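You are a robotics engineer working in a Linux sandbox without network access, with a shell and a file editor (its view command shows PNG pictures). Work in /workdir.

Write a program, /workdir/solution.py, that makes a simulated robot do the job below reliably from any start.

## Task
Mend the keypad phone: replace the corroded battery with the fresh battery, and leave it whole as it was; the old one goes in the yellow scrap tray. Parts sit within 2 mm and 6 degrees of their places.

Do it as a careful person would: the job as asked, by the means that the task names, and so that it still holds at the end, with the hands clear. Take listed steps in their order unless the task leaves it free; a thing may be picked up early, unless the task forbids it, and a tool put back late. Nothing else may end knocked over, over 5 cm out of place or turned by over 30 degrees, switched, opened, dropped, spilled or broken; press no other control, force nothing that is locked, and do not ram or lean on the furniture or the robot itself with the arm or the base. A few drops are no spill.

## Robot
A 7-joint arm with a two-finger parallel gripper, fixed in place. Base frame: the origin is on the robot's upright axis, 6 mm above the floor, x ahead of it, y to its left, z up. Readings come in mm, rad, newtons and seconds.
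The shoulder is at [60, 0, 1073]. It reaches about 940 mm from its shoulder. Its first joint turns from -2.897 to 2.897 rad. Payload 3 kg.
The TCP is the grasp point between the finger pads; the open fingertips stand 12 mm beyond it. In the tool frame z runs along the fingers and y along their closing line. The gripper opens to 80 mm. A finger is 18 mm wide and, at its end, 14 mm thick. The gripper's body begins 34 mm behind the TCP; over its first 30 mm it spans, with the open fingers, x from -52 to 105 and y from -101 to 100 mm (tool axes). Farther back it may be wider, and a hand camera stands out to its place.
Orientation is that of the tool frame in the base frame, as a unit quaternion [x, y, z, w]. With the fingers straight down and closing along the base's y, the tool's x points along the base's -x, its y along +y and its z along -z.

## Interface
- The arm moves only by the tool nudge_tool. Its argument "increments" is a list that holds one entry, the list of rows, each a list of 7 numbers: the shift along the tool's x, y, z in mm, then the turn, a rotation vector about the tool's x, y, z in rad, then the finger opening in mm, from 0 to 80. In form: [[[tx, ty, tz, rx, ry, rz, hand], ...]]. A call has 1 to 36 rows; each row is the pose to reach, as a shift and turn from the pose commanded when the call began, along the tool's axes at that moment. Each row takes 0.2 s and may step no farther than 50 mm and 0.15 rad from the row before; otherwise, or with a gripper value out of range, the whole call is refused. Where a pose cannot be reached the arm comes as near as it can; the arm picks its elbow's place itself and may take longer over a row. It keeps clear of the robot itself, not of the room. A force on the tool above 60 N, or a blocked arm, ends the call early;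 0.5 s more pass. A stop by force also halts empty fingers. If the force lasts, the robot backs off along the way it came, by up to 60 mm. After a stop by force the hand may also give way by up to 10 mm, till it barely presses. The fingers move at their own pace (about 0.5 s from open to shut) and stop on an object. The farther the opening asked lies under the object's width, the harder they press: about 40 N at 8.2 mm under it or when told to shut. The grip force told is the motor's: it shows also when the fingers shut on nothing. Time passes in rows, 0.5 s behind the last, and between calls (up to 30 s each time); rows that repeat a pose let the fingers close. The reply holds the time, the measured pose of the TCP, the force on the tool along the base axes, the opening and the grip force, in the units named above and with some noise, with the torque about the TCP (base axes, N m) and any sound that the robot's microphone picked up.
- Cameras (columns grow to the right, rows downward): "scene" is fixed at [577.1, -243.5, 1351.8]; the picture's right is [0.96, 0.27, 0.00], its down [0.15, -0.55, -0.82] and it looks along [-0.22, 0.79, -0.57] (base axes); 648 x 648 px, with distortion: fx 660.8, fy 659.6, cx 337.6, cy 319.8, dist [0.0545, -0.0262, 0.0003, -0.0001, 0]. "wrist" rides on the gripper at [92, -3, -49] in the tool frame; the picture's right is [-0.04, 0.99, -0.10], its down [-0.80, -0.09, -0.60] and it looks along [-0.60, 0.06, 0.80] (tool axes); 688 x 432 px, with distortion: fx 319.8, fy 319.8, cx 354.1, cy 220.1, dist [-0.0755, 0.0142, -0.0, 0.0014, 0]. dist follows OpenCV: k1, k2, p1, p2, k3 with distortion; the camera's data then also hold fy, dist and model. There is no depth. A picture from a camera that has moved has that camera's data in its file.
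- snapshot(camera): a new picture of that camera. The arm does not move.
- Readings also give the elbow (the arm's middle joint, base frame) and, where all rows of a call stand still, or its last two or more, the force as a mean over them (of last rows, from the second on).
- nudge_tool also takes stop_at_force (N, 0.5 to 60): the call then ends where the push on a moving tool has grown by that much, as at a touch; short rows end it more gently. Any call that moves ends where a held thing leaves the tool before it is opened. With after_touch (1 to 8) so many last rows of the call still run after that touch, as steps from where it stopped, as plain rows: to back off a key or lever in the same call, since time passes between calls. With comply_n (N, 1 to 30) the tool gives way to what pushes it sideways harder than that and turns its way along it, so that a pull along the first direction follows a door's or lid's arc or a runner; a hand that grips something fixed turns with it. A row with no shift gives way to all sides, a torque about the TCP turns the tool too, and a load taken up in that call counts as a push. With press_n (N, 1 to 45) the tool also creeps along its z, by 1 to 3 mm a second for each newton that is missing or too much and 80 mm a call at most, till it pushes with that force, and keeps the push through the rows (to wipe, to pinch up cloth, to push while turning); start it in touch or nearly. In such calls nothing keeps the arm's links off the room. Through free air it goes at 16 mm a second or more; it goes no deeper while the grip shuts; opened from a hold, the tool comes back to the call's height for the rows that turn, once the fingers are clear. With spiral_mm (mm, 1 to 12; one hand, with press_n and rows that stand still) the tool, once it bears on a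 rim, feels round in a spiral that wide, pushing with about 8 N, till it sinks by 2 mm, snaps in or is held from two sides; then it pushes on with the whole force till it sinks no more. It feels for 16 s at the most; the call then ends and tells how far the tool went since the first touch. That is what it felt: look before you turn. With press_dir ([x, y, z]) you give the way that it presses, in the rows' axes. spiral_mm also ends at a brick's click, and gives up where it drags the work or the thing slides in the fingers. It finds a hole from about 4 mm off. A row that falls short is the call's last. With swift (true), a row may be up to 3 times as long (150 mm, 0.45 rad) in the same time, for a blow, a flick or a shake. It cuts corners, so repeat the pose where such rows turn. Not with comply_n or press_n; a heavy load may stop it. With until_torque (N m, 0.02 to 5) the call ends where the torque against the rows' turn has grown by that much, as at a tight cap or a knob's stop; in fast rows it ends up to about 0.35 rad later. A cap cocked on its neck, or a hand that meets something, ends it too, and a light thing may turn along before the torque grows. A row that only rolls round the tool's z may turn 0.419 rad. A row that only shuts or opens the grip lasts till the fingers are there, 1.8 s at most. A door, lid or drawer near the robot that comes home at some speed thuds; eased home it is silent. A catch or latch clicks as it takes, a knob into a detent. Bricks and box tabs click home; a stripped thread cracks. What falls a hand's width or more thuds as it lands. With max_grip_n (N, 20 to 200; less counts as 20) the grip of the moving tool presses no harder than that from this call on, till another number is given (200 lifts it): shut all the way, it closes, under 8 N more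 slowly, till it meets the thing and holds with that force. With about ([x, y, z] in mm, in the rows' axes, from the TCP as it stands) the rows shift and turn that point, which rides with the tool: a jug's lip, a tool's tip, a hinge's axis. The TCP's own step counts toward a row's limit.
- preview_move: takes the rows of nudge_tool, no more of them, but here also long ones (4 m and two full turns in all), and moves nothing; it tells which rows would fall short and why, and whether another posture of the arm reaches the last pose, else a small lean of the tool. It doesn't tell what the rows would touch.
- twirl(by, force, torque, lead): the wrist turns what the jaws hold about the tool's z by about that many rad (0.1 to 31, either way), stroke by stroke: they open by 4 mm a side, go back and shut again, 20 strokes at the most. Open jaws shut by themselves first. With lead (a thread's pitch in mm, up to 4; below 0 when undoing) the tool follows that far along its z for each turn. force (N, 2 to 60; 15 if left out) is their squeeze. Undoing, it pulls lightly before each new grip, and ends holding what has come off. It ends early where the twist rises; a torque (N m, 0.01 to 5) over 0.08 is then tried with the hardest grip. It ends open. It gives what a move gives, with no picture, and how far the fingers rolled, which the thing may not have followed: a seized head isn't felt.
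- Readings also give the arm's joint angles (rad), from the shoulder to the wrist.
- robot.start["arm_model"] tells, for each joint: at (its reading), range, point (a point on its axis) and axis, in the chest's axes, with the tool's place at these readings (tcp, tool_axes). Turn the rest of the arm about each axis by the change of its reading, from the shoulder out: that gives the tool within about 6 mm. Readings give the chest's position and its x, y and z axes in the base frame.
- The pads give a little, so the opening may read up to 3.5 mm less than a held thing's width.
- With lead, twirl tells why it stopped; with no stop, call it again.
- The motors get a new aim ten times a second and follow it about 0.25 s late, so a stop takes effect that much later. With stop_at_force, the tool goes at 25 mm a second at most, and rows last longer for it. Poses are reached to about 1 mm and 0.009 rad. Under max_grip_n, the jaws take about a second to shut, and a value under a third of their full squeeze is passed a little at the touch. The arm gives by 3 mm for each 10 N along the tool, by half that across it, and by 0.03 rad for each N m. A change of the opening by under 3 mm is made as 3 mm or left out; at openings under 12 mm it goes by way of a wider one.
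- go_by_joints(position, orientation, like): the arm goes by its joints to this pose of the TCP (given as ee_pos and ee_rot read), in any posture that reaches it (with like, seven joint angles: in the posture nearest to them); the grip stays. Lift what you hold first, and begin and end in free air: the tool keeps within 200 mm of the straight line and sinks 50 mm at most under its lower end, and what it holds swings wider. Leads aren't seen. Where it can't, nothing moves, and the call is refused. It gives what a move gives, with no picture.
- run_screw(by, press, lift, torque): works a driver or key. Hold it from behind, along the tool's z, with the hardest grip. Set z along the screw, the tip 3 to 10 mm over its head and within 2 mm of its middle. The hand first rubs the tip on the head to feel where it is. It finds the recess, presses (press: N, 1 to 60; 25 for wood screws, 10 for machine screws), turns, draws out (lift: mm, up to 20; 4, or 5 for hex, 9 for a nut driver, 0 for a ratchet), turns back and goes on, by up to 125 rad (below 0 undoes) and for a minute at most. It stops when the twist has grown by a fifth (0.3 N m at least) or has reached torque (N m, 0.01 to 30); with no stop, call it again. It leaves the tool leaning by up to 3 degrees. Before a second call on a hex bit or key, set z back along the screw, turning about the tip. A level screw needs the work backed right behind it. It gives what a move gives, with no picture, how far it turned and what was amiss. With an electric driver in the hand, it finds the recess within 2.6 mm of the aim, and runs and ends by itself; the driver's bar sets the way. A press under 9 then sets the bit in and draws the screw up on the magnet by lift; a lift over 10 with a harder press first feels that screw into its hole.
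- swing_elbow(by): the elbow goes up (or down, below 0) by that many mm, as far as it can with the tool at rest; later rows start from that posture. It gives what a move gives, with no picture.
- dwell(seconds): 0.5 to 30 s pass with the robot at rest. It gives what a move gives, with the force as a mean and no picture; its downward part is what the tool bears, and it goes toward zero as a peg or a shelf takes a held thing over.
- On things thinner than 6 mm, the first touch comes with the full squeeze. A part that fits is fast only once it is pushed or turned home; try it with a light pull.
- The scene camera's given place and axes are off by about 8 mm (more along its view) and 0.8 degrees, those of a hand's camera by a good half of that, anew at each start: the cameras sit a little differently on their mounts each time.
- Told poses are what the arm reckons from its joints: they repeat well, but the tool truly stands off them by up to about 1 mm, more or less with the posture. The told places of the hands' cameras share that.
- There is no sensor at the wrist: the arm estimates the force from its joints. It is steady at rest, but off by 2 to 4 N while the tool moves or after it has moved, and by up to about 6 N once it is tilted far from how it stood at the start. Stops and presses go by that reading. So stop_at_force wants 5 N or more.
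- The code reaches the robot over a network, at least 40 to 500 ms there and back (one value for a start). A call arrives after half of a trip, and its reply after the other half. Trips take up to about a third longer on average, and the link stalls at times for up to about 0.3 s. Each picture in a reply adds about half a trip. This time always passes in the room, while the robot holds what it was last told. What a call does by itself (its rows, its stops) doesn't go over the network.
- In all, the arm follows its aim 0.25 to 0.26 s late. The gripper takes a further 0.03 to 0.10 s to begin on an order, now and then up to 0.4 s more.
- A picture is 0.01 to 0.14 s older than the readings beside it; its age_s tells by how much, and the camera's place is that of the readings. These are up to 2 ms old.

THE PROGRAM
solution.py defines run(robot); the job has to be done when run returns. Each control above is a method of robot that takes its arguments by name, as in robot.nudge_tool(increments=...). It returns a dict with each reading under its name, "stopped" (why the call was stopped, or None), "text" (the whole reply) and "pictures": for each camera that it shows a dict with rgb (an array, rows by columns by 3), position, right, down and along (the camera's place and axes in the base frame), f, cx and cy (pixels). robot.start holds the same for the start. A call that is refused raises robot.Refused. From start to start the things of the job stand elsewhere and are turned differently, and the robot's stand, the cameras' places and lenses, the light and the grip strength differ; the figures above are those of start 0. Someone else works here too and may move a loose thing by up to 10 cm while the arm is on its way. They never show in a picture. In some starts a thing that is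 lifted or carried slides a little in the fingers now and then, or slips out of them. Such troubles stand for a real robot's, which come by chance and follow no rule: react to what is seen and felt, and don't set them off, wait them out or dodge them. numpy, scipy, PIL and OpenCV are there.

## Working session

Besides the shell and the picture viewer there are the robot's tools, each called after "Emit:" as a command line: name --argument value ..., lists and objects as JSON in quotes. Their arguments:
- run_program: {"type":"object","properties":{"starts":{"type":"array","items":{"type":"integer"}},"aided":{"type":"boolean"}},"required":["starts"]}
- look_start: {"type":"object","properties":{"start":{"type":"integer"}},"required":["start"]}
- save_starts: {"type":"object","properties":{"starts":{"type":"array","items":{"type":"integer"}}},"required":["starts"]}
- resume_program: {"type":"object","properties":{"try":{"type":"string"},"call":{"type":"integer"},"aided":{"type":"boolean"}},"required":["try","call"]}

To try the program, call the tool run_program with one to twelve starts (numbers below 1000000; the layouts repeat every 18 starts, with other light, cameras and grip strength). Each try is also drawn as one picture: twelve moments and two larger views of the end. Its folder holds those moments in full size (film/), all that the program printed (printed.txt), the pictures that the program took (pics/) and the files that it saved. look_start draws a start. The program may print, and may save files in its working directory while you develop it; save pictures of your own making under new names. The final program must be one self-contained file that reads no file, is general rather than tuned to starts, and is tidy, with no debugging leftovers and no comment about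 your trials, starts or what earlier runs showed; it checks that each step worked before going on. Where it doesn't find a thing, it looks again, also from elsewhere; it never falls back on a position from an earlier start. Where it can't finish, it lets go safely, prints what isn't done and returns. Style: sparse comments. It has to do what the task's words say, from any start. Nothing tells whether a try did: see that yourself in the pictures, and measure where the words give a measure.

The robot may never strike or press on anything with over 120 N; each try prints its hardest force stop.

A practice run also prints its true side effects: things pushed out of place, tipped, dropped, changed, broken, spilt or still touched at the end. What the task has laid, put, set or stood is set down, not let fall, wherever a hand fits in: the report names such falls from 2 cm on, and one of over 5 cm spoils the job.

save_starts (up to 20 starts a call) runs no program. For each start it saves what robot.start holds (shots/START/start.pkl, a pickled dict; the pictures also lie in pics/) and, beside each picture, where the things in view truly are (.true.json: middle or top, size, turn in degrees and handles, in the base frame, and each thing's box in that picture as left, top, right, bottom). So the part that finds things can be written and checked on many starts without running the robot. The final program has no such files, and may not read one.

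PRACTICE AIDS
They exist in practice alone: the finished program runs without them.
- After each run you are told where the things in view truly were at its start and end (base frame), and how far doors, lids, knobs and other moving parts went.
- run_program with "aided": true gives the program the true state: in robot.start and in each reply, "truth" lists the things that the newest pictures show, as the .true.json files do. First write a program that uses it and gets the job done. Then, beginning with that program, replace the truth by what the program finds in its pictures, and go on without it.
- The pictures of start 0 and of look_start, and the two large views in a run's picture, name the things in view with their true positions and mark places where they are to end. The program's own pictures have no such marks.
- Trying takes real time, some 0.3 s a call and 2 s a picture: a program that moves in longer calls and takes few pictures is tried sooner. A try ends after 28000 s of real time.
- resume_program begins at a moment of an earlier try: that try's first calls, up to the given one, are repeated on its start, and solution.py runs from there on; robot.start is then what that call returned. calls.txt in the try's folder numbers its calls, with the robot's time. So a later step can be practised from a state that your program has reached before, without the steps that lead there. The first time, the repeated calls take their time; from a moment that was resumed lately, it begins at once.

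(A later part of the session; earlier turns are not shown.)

View /workdir/pics/m.png

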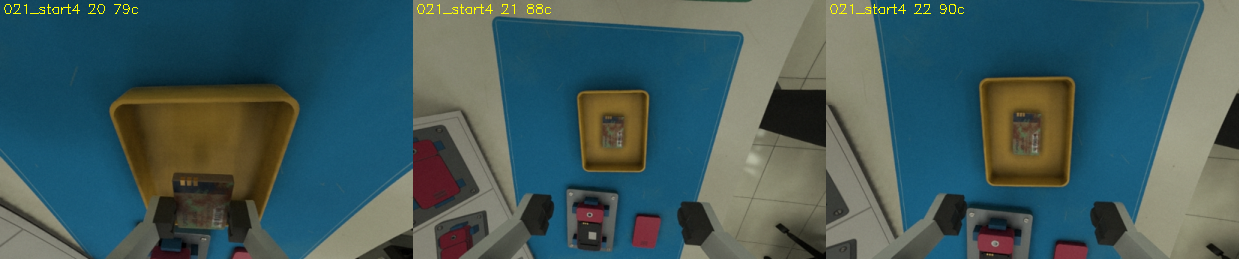

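```bash
cd /workdir && for s in 3 4 5 6 9 10 14 17; do echo start $s; sed -n '/== fit_fresh/,$p' runs/021_start$s/log.txt | grep -E ' in hand \[|pushed|spiral|push |heard' | sed 's/  */ /g; s/^\[[0-9p/]*\]//' | cut -c1-62 | awk '!/in hand/ || (n++%2==0)' | paste -sd'|'; done
```

```text
start 3
 in hand [ 1.19 -0.27 -0.02 -0.06 -0.17 0.18] 0.94| push [ 0.53 -4.07 10.76] [0.07 0.21 0.2 ] [-0.05 -0.3 -2.9 ]| pushed [ 0.02 -0.59 -1.66 0.07 0.15 -0.29] [ 1.2 -1.1 4.6]| spiral [-0.75 -1.38 -2.96 -0.37 0.58 -0.33] [-1.1 1.9 0.9]| in hand [ 0.39 -0.44 -0.31 -0.09 0.39 0.02] 0.98| push [ 0.01 -1. 11.89] [-0.13 -0.99 0.6 ] [ 0. 0. -4.8]| pushed [-0.16 -0.64 -1. -0.01 0.08 0.08] [ 0.5 -1.4 6.1]| heard snap| push [-1.1 -4.81 12.8 ] [0.28 0.01 1.4 ] [ 0.22 -0.55 -8. ]
start 4
 in hand [-0.21 -0.43 0.08 -0.13 -0.03 0.12] 1.0| push [ 0.05 -1.15 9.77] [-0.21 -0.07 1.4 ] [-0.06 -0.03 -4.18| pushed [ 0.09 -0.29 -0.28 0.02 0.02 -0.01] [1.1 1.5 4.1]| in hand [-0.35 -0.31 -0.33 -0.04 0.43 -0.01] 0.98| heard snap| push [-0.05 -3.48 11.98] [0.32 0.5 1.3 ] [-0.23 0.14 -4.8 ]| pushed [ 0.03 0.25 0.21 -0.02 -0.21 -0.05] [-0.2 0.1 5.6]
start 5
 in hand [ 0.43 -0.04 -0.37 0.01 0.12 0.21] 0.95| push [ 1.24 -1.47 9.62] [-0.11 -0.43 1.3 ] [ 0.64 -0.15 -4.58| pushed [ 0.46 -0.32 -0.22 0.16 0.04 0.01] [1.7 0.7 3.6]| in hand [-1. -0.6 -0.67 -0.2 0.5 0.08] 0.87| push [-0.13 -0.59 3.19] [-0. -0. -0.] [0. 0. 0.]| pushed [ 0.36 -0.09 -0.61 0.04 -0.03 0.01] [-0.27 -0.57 3.23]| heard snap| push [-1.03 -4.37 20.15] [0.12 0.29 1.3 ] [ -0.44 -1.37 -12.8
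start 6
 in hand [ 3.06 -0.88 0.13 -0.36 -0.49 -0.46] 0.94| push [-0.75 -1.01 9.56] [0.03 0.22 0.3 ] [-0.08 -1.3 -5.65]| pushed [ 0.41 -0.04 -0.44 0.12 0.57 0.02] [ 0.3 -0.4 -1.1]| in hand [-0.3 -0.78 -0.14 -0.17 0.11 0.12] 0.94| heard snap| push [-0.85 -2.6 6.84] [0.14 0.01 1.2 ] [ 0.16 -0.15 -3.2 ]| pushed [ 0.36 0.02 0.22 -0.12 0. 0.14] [ 1.3 -0.4 2.7]
start 9
 in hand [ 0.9 -0.44 -0.13 -0.05 -0.09 -0.01] 0.95| push [-0.87 -3.73 10.19] [-0.02 -0.14 0.4 ] [-0.13 -0.67 -4.3| pushed [-0.7 -0.26 0.04 0. 0.25 -0.02] [-0.1 -1. 3.8]| in hand [ 0.11 -0.41 -0.54 0. 0.23 -0.18] 0.99| heard snap| push [-0.62 -4.06 25.81] [ 0.36 -0.18 1.5 ] [ -0.32 -1.27 -11| pushed [ 0.31 -0.26 0.22 0.19 0.2 0.07] [-0.7 1.4 5.2]
start 10
 in hand [ 0.66 0.15 0.27 0.01 -0.03 -0.01] 0.96| push [-0.85 -0.51 9.88] [-0.14 -0.14 -0.04] [-0.85 -0.64 -4.0| pushed [ 0.14 -0.2 -0.53 0.02 -0. 0.29] [-1.8 -0.2 2.5]| in hand [-0.53 0.13 -0.43 0.06 0.56 0.05] 0.89| push [-1.08 -2.63 28.55] [-0.08 0.07 0.6 ] [ -1.57 -3.35 -12.| pushed [-0.43 -0.15 -1. 0.31 -0.06 0.07] [-0.8 -1.9 6.1]| push [-1.14 -3.73 31.11] [ 0.42 -0. 0.8 ] [ -2.38 -3.44 -16. | in hand [-0.25 0.15 -0.45 0.07 0.55 0.19] 0.9| heard snap| push [ 0.04 -2.76 32.58] [0.14 0.69 2.3 ] [ -1.57 -3.37 -16. | pushed [-0.15 0.53 0.76 0.49 0.1 -0.1 ] [1.7 1.2 3.9]
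start 14
 in hand [-0.43 -0.47 -0.08 -0.1 -0.01 0.18] 0.94| push [-1.41 -3.74 10.83] [-0.1 -0.2 0.1] [-0.06 -0.36 -4.72]| pushed [ 0.24 -0.16 -0.21 -0.14 -0.04 0.32] [ 0.5 -0.7 3.2]| in hand [ 0.04 -0.59 0.08 -0.13 0.33 0.24] 1.0| heard snap| push [-1.45 -2.34 12.67] [0.07 0.07 1.4 ] [-0.24 -0.89 -6.4 ]| pushed [ 0.07 0.17 0.08 0.03 0.21 -0.11] [-0.8 -0.9 3.7]
start 17
 in hand [-11.75 -0.04 -0.12 0.27 11.68 1.52] 0.49| push [-2.3 -2.73 10.43] [-0.87 0.27 1.81] [-0.54 -1.26 -5.39]| pushed [ 0.12 0.48 -0.41 -0.01 0.06 -0.18] [-0.8 -1.8 4.2]| in hand [ 0.47 0.17 -0.21 -0.18 -0.93 0.64] 0.85| push [-0.94 -3.85 10.75] [-0.05 -0.35 0.9 ] [-0.06 -0.56 -5.5| pushed [ 0.32 -0.38 -0.35 -0. -0.25 0.24] [ 0.8 -0.1 1.3]| in hand [ 0.25 -0.05 -0.47 0.06 0.47 0.31] 0.97| heard snap| push [-0.85 -2.14 20.31] [0.34 0.1 1.2 ] [-1.05 -1.73 -9.6 ]| pushed [ 0.53 -0.09 0.15 0.05 -0.25 -0.1 ] [-1.7 -2.6 7.3]
```

```bash
cd /workdir && ls && ls src dev runs | head -100 && wc -l src/* && cat src/a_geometry.py src/b_fit.py
```

```text
dev
pics
runs
shots
solution.py
src
start0
dev:
base.py
base2.py
build.py
collect.py
data.py
devtail.py
e1.py
e10.py
e11.py
e2.py
e3.py
e4.py
e5.py
e6.py
e7.py
e8.py
e9.py
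ed.py
lib.py
mont.py
sm.py
t1.py
t2.py
t3.py
t4.py
t5.py
t6.py
t7.py
truths.py
z1.py

runs:
002_start1
003_start3
004_start3
005_start3
006_start3
007_start3
009_start3
010_start3
011_start3
012_start0
012_start1
012_start10
012_start17
012_start2
012_start7
013_start1
014_start2
015_start1
016_start1
017_start1
018_start1
019_start0
019_start7
020_start0
021_start1
021_start10
021_start14
021_start16
021_start17
021_start2
021_start3
021_start4
021_start5
021_start6
021_start8
021_start9

src:
a_geometry.py
b_fit.py
c_find.py
d_arm.py
e_bench.py
f_job.py
   95 src/a_geometry.py
  233 src/b_fit.py
  211 src/c_find.py
  170 src/d_arm.py
  230 src/e_bench.py
  330 src/f_job.py
 1269 total
"""Swap the battery of a keypad phone that lies face down in a jig.

Lengths are in mm. A part's frame has its origin in the middle of its top face,
x toward the phone's lens end and z out of that face.
"""
from dataclasses import dataclass
from itertools import combinations, product

import cv2
import numpy as np
from scipy import ndimage
from scipy.spatial.transform import Rotation

UP = np.array([0.0, 0.0, 1.0])

# Length, width and height at nominal size; the true scale is measured on the phone.
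PHONE = np.array([108.0, 46.15, 14.7])
HEAD = np.array([28.4, 46.15, 6.9])
COVER = np.array([78.9, 46.2, 6.7])
BATTERY = np.array([51.3, 32.9, 5.3])
TRAY = np.array([122.0, 96.0, 25.0])
LENS_X = 41.55
GRILLE_X = -28.0
BAND_X = 15.0
COVER_SEAT = np.array([-14.55, 0.0, 0.0])
BATTERY_SEAT = np.array([-10.8, 0.0, -1.8])
JIG_HEIGHT = 31.0

FINGERTIPS = np.array([[-9.0, 0.0, 12.0], [9.0, 0.0, 12.0]])
HAND = np.array([[x, y, -34.0] for x in (-28, 28) for y in (-101, -50, 0, 50, 101)]
                + [[108, -22, -34], [108, 22, -34], [-52, -25, -45], [-52, 25, -45]]
                + [[x, y, z] for x in (-65, 65) for y in (-65, 65) for z in (-130, -300)])


class Trouble(Exception):
    """A step that could not be done."""


def flat(angle):
    return np.array([np.cos(angle), np.sin(angle), 0.0])


def wrap(angle):
    return (angle + np.pi) % (2 * np.pi) - np.pi


def unit(v):
    return v / np.maximum(np.linalg.norm(v, axis=-1, keepdims=True), 1e-9)


def rigid(rotation, position):
    pose = np.eye(4)
    pose[:3, :3], pose[:3, 3] = rotation, position
    return pose


def level(position, yaw=0.0):
    return rigid(Rotation.from_euler("z", yaw).as_matrix(), position)


def offset(step):
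    """The pose for a shift and a rotation vector."""
    return rigid(cv2.Rodrigues(np.array(step[3:6], float))[0], step[:3])


def step_between(a, b):
    """Shift and rotation vector from pose a to pose b, in a's axes."""
    change = np.linalg.inv(a) @ b
    return np.r_[change[:3, 3], Rotation.from_matrix(change[:3, :3]).as_rotvec()]


def moved(pose, shift):
    return rigid(pose[:3, :3], pose[:3, 3] + shift)


def at_height(pose, z):
    return moved(pose, (z - pose[2, 3]) * UP)


def apply(pose, points):
    return np.asarray(points) @ pose[:3, :3].T + pose[:3, 3]


def yaw_of(pose):
    return np.arctan2(pose[1, 0], pose[0, 0])


def tilt_of(pose):
    return np.arccos(np.clip(pose[2, 2], -1, 1))


def apart(a, b):
    return np.linalg.norm(a[:2, 3] - b[:2, 3])




# ---------------------------------------------------------------- measuring by edges

class View:
    """A picture with its camera; mount corrects the camera's told pose."""

    def __init__(self, picture, mount=np.zeros(6)):
        self.rgb = np.asarray(picture["rgb"], np.float32)
        axes = np.column_stack([picture[k] for k in ("right", "down", "along")])
        self.told = rigid(Rotation.from_matrix(axes).as_matrix(), picture["position"])
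        self.focal = np.array([picture["f"], picture.get("fy", picture["f"])])
        self.centre = np.array([picture["cx"], picture["cy"]])
        self.dist = np.array(picture.get("dist", np.zeros(5)), float)
        self.mount = mount
        self.hidden = np.zeros(self.rgb.shape[:2], np.uint8)

    @property
    def pose(self):
        return self.told @ offset(self.mount)

    @property
    def eye(self):
        return self.pose[:3, 3]

    def project(self, points):
        return self.pixels(apply(np.linalg.inv(self.pose), points))

    def pixels(self, local):
        xy = local[..., :2] / np.maximum(local[..., 2:], 1.0)
        x, y = xy[..., 0], xy[..., 1]
        r2 = np.minimum(x * x + y * y, 3.5)
        k1, k2, p1, p2, k3 = self.dist
        radial = np.maximum(1 + r2 * (k1 + r2 * (k2 + r2 * k3)), 0.7)
        skew = np.stack([2 * p1 * x * y + p2 * (r2 + 2 * x * x),
                         2 * p2 * x * y + p1 * (r2 + 2 * y * y)], -1)
        return (xy * radial[..., None] + np.clip(skew, -0.1, 0.1)) * self.focal + self.centre

    def rays(self, pixels):
        lens = (np.reshape(pixels, (-1, 1, 2)) - self.centre) / self.focal
        xy = cv2.undistortPointsIter(lens, np.eye(3), self.dist, None, None,
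                                     (cv2.TERM_CRITERIA_COUNT, 20, 0))[:, 0]
        return unit(np.c_[xy, np.ones(len(xy))] @ self.pose[:3, :3].T)

    def on_plane(self, pixels, z):
        rays = self.rays(pixels)
        return self.eye + rays * (z - self.eye[2]) / np.minimum(rays[:, 2:], -1e-3)

    def shows(self, pixels, margin=1):
        far = np.array(self.rgb.shape[1::-1]) - 1 - margin
        inside = np.clip(pixels, margin, far)
        column, row = np.moveaxis(inside.astype(int), -1, 0)
        return (inside == pixels).all(-1) & (self.hidden[row, column] == 0)

    def hide(self, solid):
        outline = cv2.convexHull(np.clip(self.project(solid), -3000, 3000).astype(np.int32))
        cv2.fillConvexPoly(self.hidden, outline, 1)

    def sample(self, pixels):
        return cv2.remap(self.rgb, pixels.astype(np.float32), None, cv2.INTER_CUBIC,
                         borderMode=cv2.BORDER_REPLICATE).clip(0)

    def flatten(self, pose, half, step):
        """The picture laid on a pose's xy plane, half[i] steps each way, and where it is valid."""
        x, y = np.meshgrid(*(np.arange(-h, h + 1) * step for h in half))
        pixels = self.project(apply(pose, np.dstack([x, y, 0 * x])))
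        return self.sample(pixels), self.shows(pixels)


def redness(rgb):
    return (rgb[..., 0] - rgb[..., 1]) / (rgb[..., 0] + rgb[..., 1] + 12)


def ring(length, width, radius, z=0.0, x=0.0):
    """A rounded rectangle, anticlockwise from above."""
    corners = []
    for k, (sx, sy) in enumerate([(1, 1), (-1, 1), (-1, -1), (1, -1)]):
        a = (k + np.linspace(0, 1, 8)) * np.pi / 2
        corners.append(np.c_[x + sx * (length / 2 - radius) + radius * np.cos(a),
                             sy * (width / 2 - radius) + radius * np.sin(a), np.full(8, z)])
    return np.vstack(corners)


def rounded_box(size, corner, top, bottom, x=0.0):
    """Points on a box with rounded corners and rounded top and bottom edges."""
    layers = []
    for a in np.linspace(0, np.pi / 2, 6):
        for inset, z in ((top * (1 - np.cos(a)), top * (np.sin(a) - 1)),
                         (bottom * (1 - np.cos(a)), bottom * (1 - np.sin(a)) - size[2])):
            layers.append(ring(size[0] - 2 * inset, size[1] - 2 * inset, corner - inset, z, x))
    return np.vstack(layers)


def trace(line, spacing=1.5, closed=True):
    """Evenly spaced points and tangents along a line."""
    line = np.array(line, float)
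    if closed:
        line = np.vstack([line, line[:1]])
    run = np.r_[0, np.cumsum(np.linalg.norm(np.diff(line, axis=0), axis=1) + 1e-9)]
    marks = np.arange(spacing / 2, run[-1], spacing)
    before, points, after = (np.column_stack([np.interp(marks + d, run, c) for c in line.T])
                             for d in (-0.3, 0, 0.3))
    return points, unit(after - before)


def silhouette(solid, eye):
    """The outline of a convex solid, anticlockwise as the eye sees it."""
    back = unit(eye - solid.mean(0))
    right = unit(np.cross([0.3, 1.0, 0.01], back))
    rays = solid - eye
    seen = np.c_[rays @ right, rays @ np.cross(back, right)] / -(rays @ back)[:, None]
    return trace(solid[cv2.convexHull(seen.astype(np.float32), returnPoints=False)[:, 0]])


PHONE_SOLID = rounded_box(PHONE, 6.0, 1.2, 1.8)
HEAD_SOLID = rounded_box(HEAD, 6.0, 1.2, 0.5, (PHONE[0] - HEAD[0]) / 2)
COVER_SOLID = rounded_box(COVER, 5.9, 1.1, 0.9)
BATTERY_SOLID = rounded_box(BATTERY, 1.6, 0.4, 0.6)
LENS_EDGE = (*trace(ring(6.16, 6.16, 3.08, 0.3, LENS_X)[::-1], 0.7), "light")
BAND_EDGE = (*trace([[BAND_X, -14, 0], [BAND_X, 14, 0]], 1.0, closed=False), "light")


# Each model lists (points, tangents, kind); the red or light side is on the left.
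def phone_edges(eye):
    points, tangents = silhouette(PHONE_SOLID, eye)
    x, y, z = np.abs(points).T
    behind_blocks = (z > 7) & (((x > 25) & (x < 50)) | (y < 15))
    return [(points[~behind_blocks], tangents[~behind_blocks], "red"), LENS_EDGE]


def head_edges(eye):
    points, tangents = silhouette(HEAD_SOLID, eye)
    upper = points[:, 2] > -5
    return [(points[upper], tangents[upper], "red"), LENS_EDGE]


def cover_edges(eye):
    return [(*silhouette(COVER_SOLID, eye), "red")]


def fresh_edges(eye):
    return [(*silhouette(BATTERY_SOLID, eye), "light"), BAND_EDGE]


def corroded_edges(eye):
    return [(*silhouette(BATTERY_SOLID, eye), "any")]


def find_edges(view, pixels, along, kind, reach):
    """How far outward each edge lies from its pixel, and whether there is one."""
    outward = np.c_[-along[:, 1], along[:, 0]]
    steps = np.arange(-reach - 2.5, reach + 2.6, 0.5)
    line = pixels[:, None] + outward[:, None] * steps[:, None]
    colour = sum(view.sample(line + along[:, None] * k) for k in (-1, 0, 1)) / 3
    smooth = ndimage.gaussian_filter1d(colour, 1.2, axis=1)
    inner, outer = smooth[:, 1:-9], smooth[:, 9:-1]
    falls = -2 * ndimage.gaussian_filter1d(colour, 1.5, axis=1, order=1)
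    if kind == "red":
        fall = falls[..., 0] - falls[..., 1]
        merit = np.where(redness(inner) > 0.1, np.clip(redness(inner) - redness(outer), 0, 0.4), 0)
        merit *= np.clip((0.32 - redness(outer)) / 0.15, 0, 1)
    elif kind == "light":
        fall = -2 * ndimage.gaussian_filter1d(colour.min(-1), 1.5, axis=1, order=1)
        merit = np.clip(1 - (outer.min(-1) + 8) / (inner.min(-1) + 8), 0, 0.6)
    else:
        fall, merit = np.abs(falls).max(-1), 1.0
    left, middle, right = fall[:, 4:-6], fall[:, 5:-5], fall[:, 6:-4]
    peak = (middle >= left) & (middle > right) & (middle > 2.5) & (merit > 0.1)
    score = peak * merit * np.sqrt(np.abs(middle)) * (1 - 0.4 * (steps[5:-5] / reach) ** 2)
    rows, best = np.arange(len(pixels)), score.argmax(1)
    a, b, c = left[rows, best], middle[rows, best], right[rows, best]
    distance = steps[5:-5][best] + 0.25 * (a - c) / np.minimum(a - 2 * b + c, -1e-6)
    return distance, outward, score[rows, best] > 0


@dataclass
class Fit:
    pose: np.ndarray
    scale: float
    mount: np.ndarray
    support: float


def fit(model, views, pose, scale, slack, scale_slack=0.0, mount_slack=np.zeros(6),
        reaches=(10, 6, 4, 3, 2, 2)):
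    """Pull a model's edges onto those in the views.

    The slacks tell how far each value is expected to be off.
    Support is the share of edges that were found.
    """
    spread = np.maximum(np.r_[slack, scale_slack, mount_slack], 1e-7)
    probes = np.diag([1e-2] * 3 + [1e-4] * 4 + [1e-2] * 3 + [1e-4] * 3)
    state, support = np.zeros(13), 0.0

    def to_camera(view, x):
        return np.linalg.inv(view.told @ offset(view.mount + x[7:])) @ pose @ offset(x)

    def draw(view, points, x):
        return view.pixels(apply(to_camera(view, x), points * (scale + x[6])))

    for reach in reaches:
        slopes, gaps, sought = [], [], 0
        for view in views:
            eye = np.linalg.inv(to_camera(view, state))[:3, 3] / (scale + state[6])
            for points, tangents, kind in model(eye):
                pixels = draw(view, points, state)
                keep = view.shows(pixels, 4)
                if not keep.any():
                    continue
                points, pixels = points[keep], pixels[keep]
                along = unit(draw(view, points + 0.1 * tangents[keep], state) - pixels)
                gap, outward, found = find_edges(view, pixels, along, kind, reach)
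                slope = np.zeros((len(points), 13))
                for k in np.flatnonzero(spread > 1e-7):
                    shift = draw(view, points, state + probes[k]) - pixels
                    slope[:, k] = (shift * outward).sum(1) / probes[k, k]
                slopes.append(slope[found])
                gaps.append(gap[found])
                sought += len(points)
        if sum(map(len, gaps)) < 15:
            support = 0.0
            break
        slope, gap, change = np.vstack(slopes) * spread, np.concatenate(gaps), np.zeros(13)
        for width in np.linspace(reach, max(0.5, reach / 5), 5):
            weight = 0.5 / (1 + ((gap - slope @ change) / width) ** 2) ** 2
            change = np.linalg.solve(slope.T * weight @ slope + np.eye(13),
                                     slope.T * weight @ gap - state / spread)
        state += change * spread
        support = (np.abs(gap - slope @ change) < 1.0).sum() / sought
        fit.res = gap - slope @ change; fit.sought = sought  #DEV
    return Fit(pose @ offset(state), scale + state[6], views[0].mount + state[7:], support)
```

```bash
cd /workdir && cat src/c_find.py src/d_arm.py
```

```text
# ---------------------------------------------------------------- finding things

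def red(rgb):
    r, g, b = np.moveaxis(rgb, -1, 0)
    return np.clip((redness(rgb) - 0.12) / 0.15, 0, 1) * (g - b < 0.42 * (r - b))


def yellow(rgb):
    r, g, b = np.moveaxis(rgb, -1, 0)
    return np.clip(((np.minimum(r, g) - b) / (g + b + 12) - 0.15) / 0.12, 0, 1) * (g - b > 0.5 * (r - b))


def light(rgb):
    return np.sqrt(rgb.min(-1))


def matlike(rgb):
    return (rgb[..., 2] - rgb[..., 0]) / (rgb[..., 2] + rgb[..., 0] + 12) > 0.25


def sketch(size, *marks):
    """A top face at a pixel per mm; each mark is (x from, x to, y from, y to, shade)."""
    x, y = np.meshgrid(*(np.arange(-h, h + 1) for h in np.round(size[:2] / 2 + size[1] / 6)))
    face = ((np.abs(x) < size[0] / 2) & (np.abs(y) < size[1] / 2)).astype(np.float32)
    for x0, x1, y0, y1, shade in marks:
        face[(x >= x0) & (x <= x1) & (y >= y0) & (y <= y1)] = shade
    return face


@dataclass(eq=False)
class Part:
    name: str
    size: np.ndarray
    edges: object
    tint: object
    pattern: np.ndarray = None
    seat: np.ndarray = None
    pose: np.ndarray = None


def soften(image, sigma):
    return cv2.GaussianBlur(image.astype(np.float32), None, sigma)


def shows_tray(view, pose):
    """Whether the picture is yellow within a tray's walls and not around them."""
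    inside = np.vstack([trace(ring(*TRAY[:2] * k, 5), 4)[0] for k in (0.3, 0.5, 0.7)])
    around = trace(ring(*TRAY[:2] + 50, 20, 9), 4)[0]
    shares = []
    for points in (inside, around):
        pixels = view.project(apply(pose, points))[None]
        valid = view.shows(pixels)
        shares.append((yellow(view.sample(pixels)) * valid).sum() / max(valid.sum(), 10))
    log('   tray', np.array(shares))  #DEV
    return shares[0] > 0.85 and shares[1] < 0.15


def resemblance(part, view, pose, scale):
    rgb, valid = view.flatten(pose, np.array(part.pattern.shape[1::-1]) // 2, scale)
    if valid.mean() < 0.6:
        return 0.0
    a, b = (soften(image, 1.2)[valid] for image in (part.tint(rgb), part.pattern))
    return unit((a - a.mean(0)).ravel()) @ unit((b - b.mean(0)).ravel())


def search(part, view, heights, scale, allowed):
    """Level poses at which the picture resembles a part, the best first."""
    found, half = [], 170
    for z in heights:
        centre = view.on_plane(view.centre, z)[0]
        step = np.linalg.norm(centre - view.eye) / half
        rgb, valid = view.flatten(level(centre), (half, half), step)
        plan = part.tint(rgb)
        plan[~valid] = np.median(plan[valid], axis=0)
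        plan = soften(plan, 1.2 / step)
        plan[::2] += 0.02  # keeps blank areas from matching anything
        pattern = cv2.resize(soften(part.pattern, 1.2), None, fx=scale / step, fy=scale / step)
        middle = (np.array(pattern.shape[1::-1]) - 1) / 2
        for degrees in range(0, 360, 10):
            turn = cv2.getRotationMatrix2D((half, half), degrees, 1)
            turned = cv2.warpAffine(plan, turn, plan.shape[:2], flags=cv2.INTER_NEAREST,
                                    borderMode=cv2.BORDER_REPLICATE)
            scores = cv2.matchTemplate(turned, pattern, cv2.TM_CCOEFF_NORMED)
            for _ in range(3):
                _, score, _, corner = cv2.minMaxLoc(scores)
                shift = np.r_[(corner + middle - half) * step, 0]
                found.append((score, level(centre, np.radians(degrees)) @ level(shift)))
                cv2.circle(scores, corner, int(25 / step), 0, -1)
    best = []
    for score, pose in sorted(found, key=lambda entry: -entry[0]):
        if score > 0.55 and allowed(pose) and all(apart(pose, other) > 15 for other in best):
            best.append(pose)
            log('   cand', part.name, round(score, 2), pose)  #DEV
            if len(best) == 3:
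                break
    return best


def grille_at_foot(view, pose, scale):
    """The cover's pose, turned round if its speaker grille shows at the other end."""
    def grain(end):
        patch, _ = view.flatten(end @ level([GRILLE_X * scale, 0, 0]), (16, 12), 0.4)
        return np.abs(np.diff(patch[..., 0].mean(0))).mean()

    return max([pose, pose @ level(np.zeros(3), np.pi)], key=grain)


def sight_phone(view):
    """Roughly where the red thing on the mat is, by its direction and apparent size."""
    mask = (soften(red(view.rgb), 1.5) > 0.5).astype(np.uint8)
    circle = np.array([flat(a)[:2] for a in np.linspace(0, 2 * np.pi, 48)])
    blobs = []
    for contour in cv2.findContours(mask, cv2.RETR_EXTERNAL, cv2.CHAIN_APPROX_SIMPLE)[0]:
        m = cv2.moments(cv2.convexHull(contour))
        if m["m00"] > 400:
            centre = np.array([m["m10"], m["m01"]]) / m["m00"]
            around = centre + np.sqrt(m["m00"]) * np.array([1.6, 2.0, 2.4])[:, None, None] * circle
            on_mat = (matlike(view.sample(around)) & view.shows(around)).mean()
            blobs.append((on_mat, m["m00"], tuple(centre)))
    on_mat, area, centre = max(blobs, default=(0, 0, None))
    if on_mat < 0.4:
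        return None
    ray = view.rays(centre)[0]
    face = PHONE[0] * PHONE[1] * abs(ray[2]) + PHONE[:2].mean() * PHONE[2] * np.hypot(*ray[:2])
    solid_angle = area * (ray @ view.pose[:3, 2]) ** 3 / view.focal.prod()
    return view.eye + ray * np.sqrt(face / solid_angle)


def crossing(eyes, rays):
    """The points nearest to several rays each, and how far the rays miss them."""
    across = np.eye(3) - rays[..., :, None] * rays[..., None, :]
    eyes = np.array(eyes)[:, None, :, None]
    points = np.linalg.solve(across.sum(0) + 1e-9 * np.eye(3), (across @ eyes).sum(0))
    return points[..., 0], np.linalg.norm(across @ (points - eyes), axis=(2, 3)).max(0)


def stereo_points(views):
    sift = cv2.SIFT_create(contrastThreshold=0.01)
    features = []
    for view in views:
        grey = cv2.normalize(view.rgb.mean(-1), None, 0, 255, cv2.NORM_MINMAX, cv2.CV_8U)
        marks, codes = sift.detectAndCompute(grey, 1 - view.hidden)
        if len(marks) > 10:
            features.append((view.eye, view.rays([mark.pt for mark in marks]), codes))
    cloud = [np.empty((0, 3))]
    for (eye_a, rays_a, codes_a), (eye_b, rays_b, codes_b) in combinations(features, 2):
        pairs = [(best.queryIdx, best.trainIdx)
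                 for best, second in cv2.BFMatcher().knnMatch(codes_a, codes_b, k=2)
                 if best.distance < 0.8 * second.distance]
        if pairs and np.linalg.norm(eye_a - eye_b) > 60:
            a, b = np.transpose(pairs)
            points, miss = crossing([eye_a, eye_b], np.array([rays_a[a], rays_b[b]]))
            cloud.append(points[miss < 1.0])
    return np.vstack(cloud)


@dataclass
class Board:
    """An upright board: x runs along it and z points out of its face."""
    pose: np.ndarray
    half_width: float

    def clearance(self, points):
        x, _, z = apply(np.linalg.inv(self.pose), points).T
        return np.maximum(z, np.abs(x) - self.half_width).min()


def find_board(views, phone):
    cloud = stereo_points(views) - phone
    cloud = cloud[(cloud[:, 2] > -10) & (np.linalg.norm(cloud, axis=1) < 450)]
    if len(cloud) < 25:
        return None
    a, b, c = cloud[np.random.default_rng(0).integers(len(cloud), size=(3, 1500))]
    normals = unit(np.cross(b - a, c - a))
    near = np.abs(normals @ cloud.T - (normals * a).sum(1)[:, None]) < 3
    near[np.hypot(*normals.T[:2]) < 0.6] = False
    face = cloud[near[near.sum(1).argmax()]] + phone
    if len(face) < 25:
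        return None
    middle = face.mean(0)
    normal = np.linalg.svd(face - middle, full_matrices=False)[2][2]
    normal *= np.sign(normal @ (phone - middle))
    along = unit(np.cross(UP, normal))
    ends = np.sort((face - middle) @ along)[[0, -1]]
    axes = np.column_stack([along, np.cross(normal, along), normal])
    log('board', len(face), len(cloud), middle + along * ends.mean(), normal, np.ptp(ends))  #DEV
    return Board(rigid(axes, middle + along * ends.mean()), np.ptp(ends) / 2 + 45)


class Mat:
    """A map of the work mat around the phone."""
    STEP = 3.0
    HALF = (140, 100)

    def __init__(self, views, frame):
        self.frame = frame
        plans = [view.flatten(frame, self.HALF, self.STEP) for view in views]
        bare = np.any([matlike(rgb) & valid for rgb, valid in plans], axis=0)
        labels, _ = ndimage.label(ndimage.binary_opening(ndimage.median_filter(bare, 3), iterations=2))
        bare = labels == 1 + np.bincount(labels.ravel(), minlength=2)[1:].argmax()
        whole = np.zeros(bare.shape, np.uint8)
        if bare.any():
            cv2.fillConvexPoly(whole, cv2.convexHull(cv2.findNonZero(bare.astype(np.uint8))), 1)
        self.room = ndimage.distance_transform_edt(bare) * self.STEP
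        self.beyond = ndimage.distance_transform_edt(whole == 0) * self.STEP

    def read(self, layer, points):
        cells = apply(np.linalg.inv(self.frame), points)[:, :2] / self.STEP + self.HALF
        return ndimage.map_coordinates(layer, cells.T[::-1], order=1, mode="nearest")


# ---------------------------------------------------------------- the arm

def pointing_down(heading, pitch):
    """Tool axes with the camera looking along heading; pitch lifts the camera's side."""
    return Rotation.from_euler("ZY", [heading, pitch]).as_matrix() @ np.diag([-1.0, 1.0, -1.0])


def tip_height(pose):
    return apply(pose, FINGERTIPS)[:, 2].min()


def with_tips_at(pose, z):
    return moved(pose, (z - tip_height(pose)) * UP)


def hand_on(turn, pitch):
    """The tool's pose in a part's frame with the fingertips on the middle of its top."""
    axes = pointing_down(turn, pitch)
    contact = np.array([-5 * np.tanh(pitch / 0.2), 0.0, 12.0])
    return with_tips_at(rigid(axes, -axes @ contact), 0.0)


class Arm:
    REACH = 716.0
    TO_WRIST = 207.0
    WRIST_OFFSET = 88.0

    def __init__(self, robot):
        self.robot = robot
        self.now = robot.start
        self.opening = 80.0
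        self.held_width = 0.0
        self.mount = np.zeros(6)
        self.camera = np.linalg.inv(self.pose) @ View(robot.start["pictures"]["wrist"]).told
        model = robot.start["arm_model"]
        self.shoulder = np.add(robot.start["chest position"], model["point"][1])
        self.roll_middle = np.mean(model["range"][6])
        self.roll_span = np.ptp(model["range"][6]) / 2

    @property
    def pose(self):
        return rigid(Rotation.from_quat(self.now["ee_rot"]).as_matrix(), self.now["ee_pos"])

    @property
    def force(self):
        return np.array(self.now.get("mean force", self.now["wrist_force"]), float)

    @property
    def width(self):
        return self.now["gripper_width"]

    def spare_reach(self, pose):
        """What is left of the arm's stretch or of the wrist's roll (a radian counts 100 mm)."""
        x, y, z = pose[:3, :3].T @ (pose[:3, 3] - self.shoulder)
        stretch = np.hypot(z - self.TO_WRIST, np.hypot(x, y) - self.WRIST_OFFSET)
        roll = wrap(np.arctan2(y, -x) - self.roll_middle)
        return min(self.REACH - stretch, 100 * (self.roll_span - abs(roll) - 0.05))

    def heading(self, pose):
        """The tool's heading, counted so that a turn never crosses the wrist's stop."""
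        x, y, _ = pose[:3, 3] - self.shoulder
        middle = np.arctan2(y, x) - self.roll_middle
        return middle + wrap(np.arctan2(-pose[0, 1], pose[1, 1]) - middle)

    def path(self, a, b, step):
        turn = self.heading(b) - self.heading(a)
        lean = step_between(level(np.zeros(3), turn) @ a, b) * [0, 0, 0, 1, 1, 1]
        shift = b[:3, 3] - a[:3, 3]
        count = int(max(np.linalg.norm(shift) / step, (abs(turn) + np.linalg.norm(lean)) / 0.14)) + 1
        return [rigid((level(np.zeros(3), t * turn) @ a @ offset(t * lean))[:3, :3], a[:3, 3] + t * shift)
                for t in np.arange(1, count + 1) / count]

    def move(self, goal, step=35.0, hold=1, **options):
        """Go from the measured pose to a goal; tells whether a touch stopped the move."""
        start = self.pose
        poses = self.path(start, goal, step) + [goal] * hold
        for k in range(0, len(poses), 36):
            rows = [[*map(float, step_between(start, pose)), float(self.opening)]
                    for pose in poses[k:k + 36]]
            start = poses[k:k + 36][-1]
            self.now = self.robot.nudge_tool(increments=[rows], **options)
            stopped = self.now["stopped"]
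            if self.held_width and (self.width < self.held_width - 8 or "left the tool" in str(stopped)):
                self.held_width = 0.0
                raise Trouble("the part slipped out of the fingers")
            if stopped and not options.keys() & {"stop_at_force", "press_n"}:
                raise Trouble(f"the arm was stopped: {stopped}")
            if stopped:
                return True
        return False

    def shift(self, by, **options):
        return self.move(moved(self.pose, np.asarray(by)), **options)

    def settle(self, goal):
        for _ in range(4):
            error = np.abs(step_between(self.pose, goal))
            if error[:3].max() < 0.25 and error[3:].max() < 0.005:
                break
            self.move(goal, step=4)

    def open(self, opening):
        self.held_width = 0.0
        if min(opening, 80.0) != self.opening:
            self.opening = min(opening, 80.0)
            self.move(self.pose, hold=2)

    def grip(self, width):
        self.opening = 0.0
        self.move(self.pose, hold=3, max_grip_n=40)
        log('grip', self.width, round(width, 1), self.now['grasp_force'])  #DEV
        if not width - 5 < self.width < width + 3:
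            self.open(width + 14)
            raise Trouble("the fingers did not close on the part")
        self.held_width = self.width

    def lower(self, depth, step=1.2):
        """Go down until something is touched; tells whether it was."""
        return self.shift(-depth * UP, step=step, hold=0, stop_at_force=7)

    def unload(self, load):
        """The small sideways shift that gives way to a load on the tool."""
        sideways = load * [1, 1, 0]
        size = np.linalg.norm(sideways)
        return unit(sideways) * np.clip((size - 1.0) / 4, 0, 1.5)

    def push(self, force, rest, floor=-np.inf):
        """Press down from a touch until the force or height is reached, then ease off again."""
        start, travel = self.pose, np.zeros(3)
        for _ in range(24):
            load = self.force - rest
            if load[2] > force - 1 or self.pose[2, 3] < floor or apart(self.pose, start) > 4:
                break
            change = self.unload(load) - min(1.6, (force - load[2]) / 2.5 + 0.3) * UP
            self.shift(change, hold=2)
            travel += change
        log('push', self.force - rest, step_between(start, self.pose)[:3], travel)  #DEV
        self.shift(self.pose[:3, 3] - start[:3, 3] - travel, step=4)

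    def wriggle(self):
        """Feel for the seat in a small spiral under a light push."""
        down = list(map(float, -self.pose[2, :3]))
        self.move(self.pose, hold=4, press_n=12, press_dir=down, spiral_mm=3)
        self.shift(3 * UP)

    def pull(self, bearing):
        """Draw the held part up by a few mm while bearing sideways with the given force."""
        start, rest = self.pose, self.force
        for k in range(30):
            load = self.force - rest
            if self.pose[2, 3] > start[2, 3] + 3:
                return
            if load[2] < -45:
                break
            sideways = self.unload(load + bearing) * (apart(self.pose, start) < 2.5)
            building = k < 6 and np.linalg.norm(sideways) > 1.0
            self.shift(sideways + (0.0 if building else 1.5) * UP, hold=2)
            log('   pull', self.force - rest, self.pose[:3, 3] - start[:3, 3], self.now.get('heard'))  #DEV
        raise Trouble("the part does not come out")

    def picture(self):
        view = View(self.robot.snapshot(camera="wrist")["pictures"]["wrist"], self.mount)
        view.tool = view.told @ np.linalg.inv(self.camera)
        pad = [(x, y, z) for x in (-10, 10) for y in (-0.5, 15.5) for z in (-8, 13)]
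        stem = [(x, y, z) for x in (-12, 12) for y, z in ((6, -6), (17, -6), (14, -40), (34, -40))]
        for side, solid in product((-1, 1), (pad, stem)):
            view.hide(apply(view.tool, np.add(solid, [0, self.width / 2, 0]) * [1, side, 1]))
        return view
```

```bash
cd /workdir && cat src/e_bench.py
```

```text
# ---------------------------------------------------------------- looking round the bench

LEVEL_SLACK = np.array([10, 10, 10, 0, 0, 0.2])
TILT_SLACK = np.array([10, 10, 10, 0.3, 0.3, 0.2])
MOUNT_SLACK = np.array([3, 3, 5, 0.007, 0.007, 0.007])

# Changes of heading, pitch, distance and aim for a view that is blocked, the mildest first.
VIEW_CHANGES = sorted(product(np.arange(-9, 10) / 3, (0, 0.15, -0.15, -0.3, -0.5, -0.7),
                              (0, 30, 70, 140), (0, 30, 60, 110)),
                      key=lambda c: np.linalg.norm(np.divide(c, (1.0, 0.4, 70, 45))))


class Bench:
    """Knows where things are and moves the hand safely among them."""

    def __init__(self, robot):
        self.robot = robot
        self.arm = Arm(robot)
        self.scale = 1.0
        self.board = self.mat = None
        self.phone = Part("phone", PHONE, phone_edges, red, sketch(PHONE, (38, 45, -4, 4, 0.0)))
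        self.cover = Part("cover", COVER, cover_edges, red, sketch(COVER), COVER_SEAT)
        self.tray = Part("scrap tray", TRAY, None, yellow, sketch(TRAY))
        self.old = Part("corroded battery", BATTERY, corroded_edges, np.sqrt, None, BATTERY_SEAT)
        label = sketch(BATTERY, (15, 24, -15, 15, 0.2), (22, 25, 3, 11, 0.3),
                       (-22, -2, 3, 13, 0.75), (-19, 1, -12, -9, 0.5))
        self.fresh = Part("fresh battery", BATTERY, fresh_edges, light, label, BATTERY_SEAT)

    @property
    def top(self):
        return self.phone.pose[2, 3]

    @property
    def table(self):
        return self.top - JIG_HEIGHT * self.scale

    @property
    def outward(self):
        """The heading across the phone, away from the robot."""
        side = np.sign(self.phone.pose[:3, 1] @ (self.phone.pose[:3, 3] - self.arm.shoulder))
        return yaw_of(self.phone.pose) + side * np.pi / 2

    def seat(self, part):
        return self.phone.pose @ level(part.seat * self.scale)

    def clearance(self, pose):
        points = apply(pose, HAND)
        near_phone = np.linalg.norm(points[:, :2] - self.phone.pose[:2, 3], axis=1) < 85
        spare = (points[:, 2] - np.where(near_phone, self.top, self.table + 20)).min()
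        return min(spare, self.board.clearance(points)) if self.board else spare

    def strain(self, pose):
        """How awkward a tool pose is; infinite if it cannot be taken."""
        reach = self.arm.spare_reach(pose)
        room = self.clearance(pose) - 5 if reach > 0 else -1
        if room < 0:
            return np.inf
        overhang = self.mat.read(self.mat.beyond, apply(pose, HAND[:14])).max() if self.mat else 0
        return max(0, 1 - reach / 16) + max(0, 0.5 - room / 24) + max(0, overhang - 70) / 60

    def travel(self, goal, step=35.0, hold=1):
        """Go to a pose, by a detour upward and away from the leaflet where that is needed."""
        start = self.arm.pose
        away = unit(self.board.pose[:3, 2] * [1, 1, 0]) if self.board else -flat(self.outward)
        low = self.top + 12
        for rise, back in product((0, 25, 70), (0, 25, 50, 90, 140)):
            stops = [moved(with_tips_at(end, max(tip_height(end), low + rise)), back * away)
                     for end in (start, goal)]
            if not back and not rise:
                stops = [stop for stop, end in zip(stops, (start, goal)) if tip_height(end) < low - 7]
            route = [start, *stops, goal]
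            poses = [pose for a, b in zip(route, route[1:]) for pose in self.arm.path(a, b, 20)]
            needed = min(4, self.clearance(start) - 1)
            if all(self.clearance(pose) > needed and self.arm.spare_reach(pose) > -2 for pose in poses):
                break
        else:
            raise Trouble("there is no free way for the hand")
        if back and tip_height(start) < low - 7:
            self.arm.move(with_tips_at(start, low), hold=0)
        for stop in stops:
            self.arm.move(stop, step, hold=0)
        for _ in range(3):
            self.arm.move(goal, step, hold)
            if np.linalg.norm(step_between(self.arm.pose, goal) * [1, 1, 1, 100, 100, 100]) < 6:
                return
            log('fell short', step_between(self.arm.pose, goal), self.arm.spare_reach(goal), self.arm.now['joint angles'])  #DEV
        raise Trouble("the hand did not get where it was sent")

    def look(self, target, heading, pitch=0.0, distance=150.0):
        """A picture of a point, from as near to the wished view as the arm can stand."""
        def options():
            for turn, lean, extra, back in VIEW_CHANGES:
                axes = pointing_down(heading + turn, pitch + lean)
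                sight = axes @ apply(self.arm.camera, [0, 0, distance + extra])
                pose = rigid(axes, target - sight + back * inward)
                yield with_tips_at(pose, max(tip_height(pose), self.top + 15))

        inward = unit((self.arm.shoulder - target) * [1, 1, 0])
        pose = next((pose for pose in options()
                     if self.arm.spare_reach(pose) > 10 and self.clearance(pose) > 12), None)
        if pose is None:
            raise Trouble("there is no place to look from")
        self.travel(pose, hold=2)
        self.arm.open(80)
        return self.arm.picture()

    def overviews(self, back=0.0):
        for along in (0, -150, 150):
            target = apply(self.phone.pose, [along, 0, 0]) - back * flat(self.outward)
            yield self.look(target, self.outward, 0.1, 330)

    def allowed(self, pose):
        return not self.board or self.board.clearance([pose[:3, 3]]) > 0

    def first_views(self):
        """Pictures from the hand's present height: where the scene camera points, then all round."""
        arm = self.arm
        height, start = max(arm.pose[2, 3], arm.shoulder[2] - 50), arm.pose[:3, 3] - arm.shoulder
        seen = sight_phone(View(self.robot.snapshot(camera="scene")["pictures"]["scene"]))
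        stands = [(np.arctan2(start[1], start[0]) + turn, 520) for turn in (0, -0.7, -1.4, 0.7, 1.4)]
        if seen is not None:
            x, y, _ = seen - arm.shoulder
            stands.insert(0, (np.arctan2(y, x), np.clip(np.hypot(x, y) - 150, 400, 650)))
        for azimuth, radius in stands:
            stand = rigid(pointing_down(azimuth, 0.05), arm.shoulder + radius * flat(azimuth))
            arm.move(at_height(stand, height), hold=2)
            yield arm.picture()

    def find_phone(self):
        for view in self.first_views():
            seen = sight_phone(view)
            poses = [] if seen is None else search(self.phone, view, [seen[2]], 1.0, self.allowed)
            for pose in poses:
                if apart(pose, level(seen)) < 25:
                    return pose
        raise Trouble("the phone is nowhere to be seen")

    def calibrate(self, views, reaches):
        """Measure the phone's pose and size together with the hand camera's true mount."""
        result = fit(phone_edges, views, self.phone.pose, self.scale, LEVEL_SLACK,
                     0.05, MOUNT_SLACK, reaches)
        log('calibrate', result.pose, round(result.scale, 3), result.mount, round(result.support, 2))  #DEV
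        if result.support < 0.5:
            raise Trouble("the phone could not be measured")
        self.phone.pose, self.scale, self.arm.mount = result.pose, result.scale, result.mount
        for view in views:
            view.mount = result.mount

    def survey(self):
        self.phone.pose = self.find_phone()
        views = list(self.overviews())
        sights = [(view.eye, sight_phone(view)) for view in views]
        sights = [(eye, unit(seen - eye)[None]) for eye, seen in sights
                  if seen is not None and apart(level(seen), self.phone.pose) < 60]
        if len(sights) > 1:
            eyes, rays = zip(*sights)
            self.phone.pose[:3, 3] = crossing(eyes, np.array(rays))[0][0] + 4 * UP
        self.calibrate(views, (12, 8, 6, 4, 3, 2))
        self.board = find_board(views, self.phone.pose[:3, 3])
        if not self.board:
            views += self.overviews(back=-50)
            self.board = find_board(views, self.phone.pose[:3, 3])

        across, along = self.outward, yaw_of(self.phone.pose) + np.pi
        stations = [(0, across - 0.6 * wrap(along - across), 0.0, 170), (35, across, 0.25, 140),
                    (-35, across, -0.05, 150), (0, along, 0.5, 150), (10, along, 0.0, 130)]
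        close = [self.look(apply(self.phone.pose, [x, 0, 0]), *station) for x, *station in stations]
        self.calibrate(views + close, (24, 16, 10, 6, 4, 3, 2, 2))
        self.board = find_board(views + close, self.phone.pose[:3, 3])
        self.mat = Mat(views, at_height(self.phone.pose, self.table))
        for part in (self.tray, self.fresh):
            sightings = [(resemblance(part, view, pose, self.scale), pose) for view in views
                         for pose in search(part, view, [self.table + 18], self.scale, self.allowed)]
            part.pose = max(sightings, key=lambda entry: entry[0], default=(0, None))[1]
        self.cover.pose, self.old.pose = self.seat(self.cover), self.seat(self.old)

    def masked(self, view):
        """Blank out the phone's head, which is as red as the cover."""
        view.hide(apply(self.phone.pose, HEAD_SOLID * self.scale))
        return view

    def spot(self, part, view):
        heights = [16] if part is self.tray else [8, 20, 32]
        return search(part, self.masked(view), self.table + np.array(heights), self.scale, self.allowed)

    def guesses(self, part):
        if part.pose is not None:
            yield part.pose
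        for back in (0, 90):
            for view in self.overviews(back):
                yield from self.spot(part, view)[:2]

    def match(self, part, views, pose):
        """The best fit of a part near a pose, level unless it clearly lies tilted."""
        result = fit(part.edges, views, pose, self.scale, LEVEL_SLACK)
        tilted = fit(part.edges, views, result.pose, self.scale, TILT_SLACK)
        if tilt_of(tilted.pose) > 0.04 and tilted.support > result.support + 0.05:
            result = tilted
        likeness = resemblance(part, views[-1], result.pose, self.scale)
        log('   match', part.name, len(views), result.pose, round(result.support, 2), round(likeness, 2))  #DEV
        return result if result.support > 0.35 and likeness > 0.6 else None

    def measure(self, part, guess):
        heading = self.arm.heading(self.arm.pose)
        if part is self.tray:
            return next(iter(self.spot(part, self.look(guess[:3, 3], heading, 0.3, 240))), None)
        view = self.look(guess[:3, 3], heading, 0.35, 190)
        for pose in self.spot(part, view):
            rough = self.match(part, [view], pose)
            if rough:
                if part is self.cover:
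                    rough.pose = grille_at_foot(view, rough.pose, self.scale)
                views = [self.look(rough.pose[:3, 3], yaw_of(rough.pose) + np.pi, pitch, 135)
                         for pitch in (0.5, 0.0)]
                fine = self.match(part, [view, *map(self.masked, views)], rough.pose)
                if fine:
                    return fine.pose
        return None

    def locate(self, part):
        """Measure where a part lies, looking further afield if it is not where it was."""
        for guess in self.guesses(part):
            pose = self.measure(part, guess)
            if pose is not None:
                log('located', part.name, pose, error_of(part, pose))  #DEV
                part.pose = pose
                return pose
        raise Trouble(f"the {part.name} is nowhere to be seen")
```

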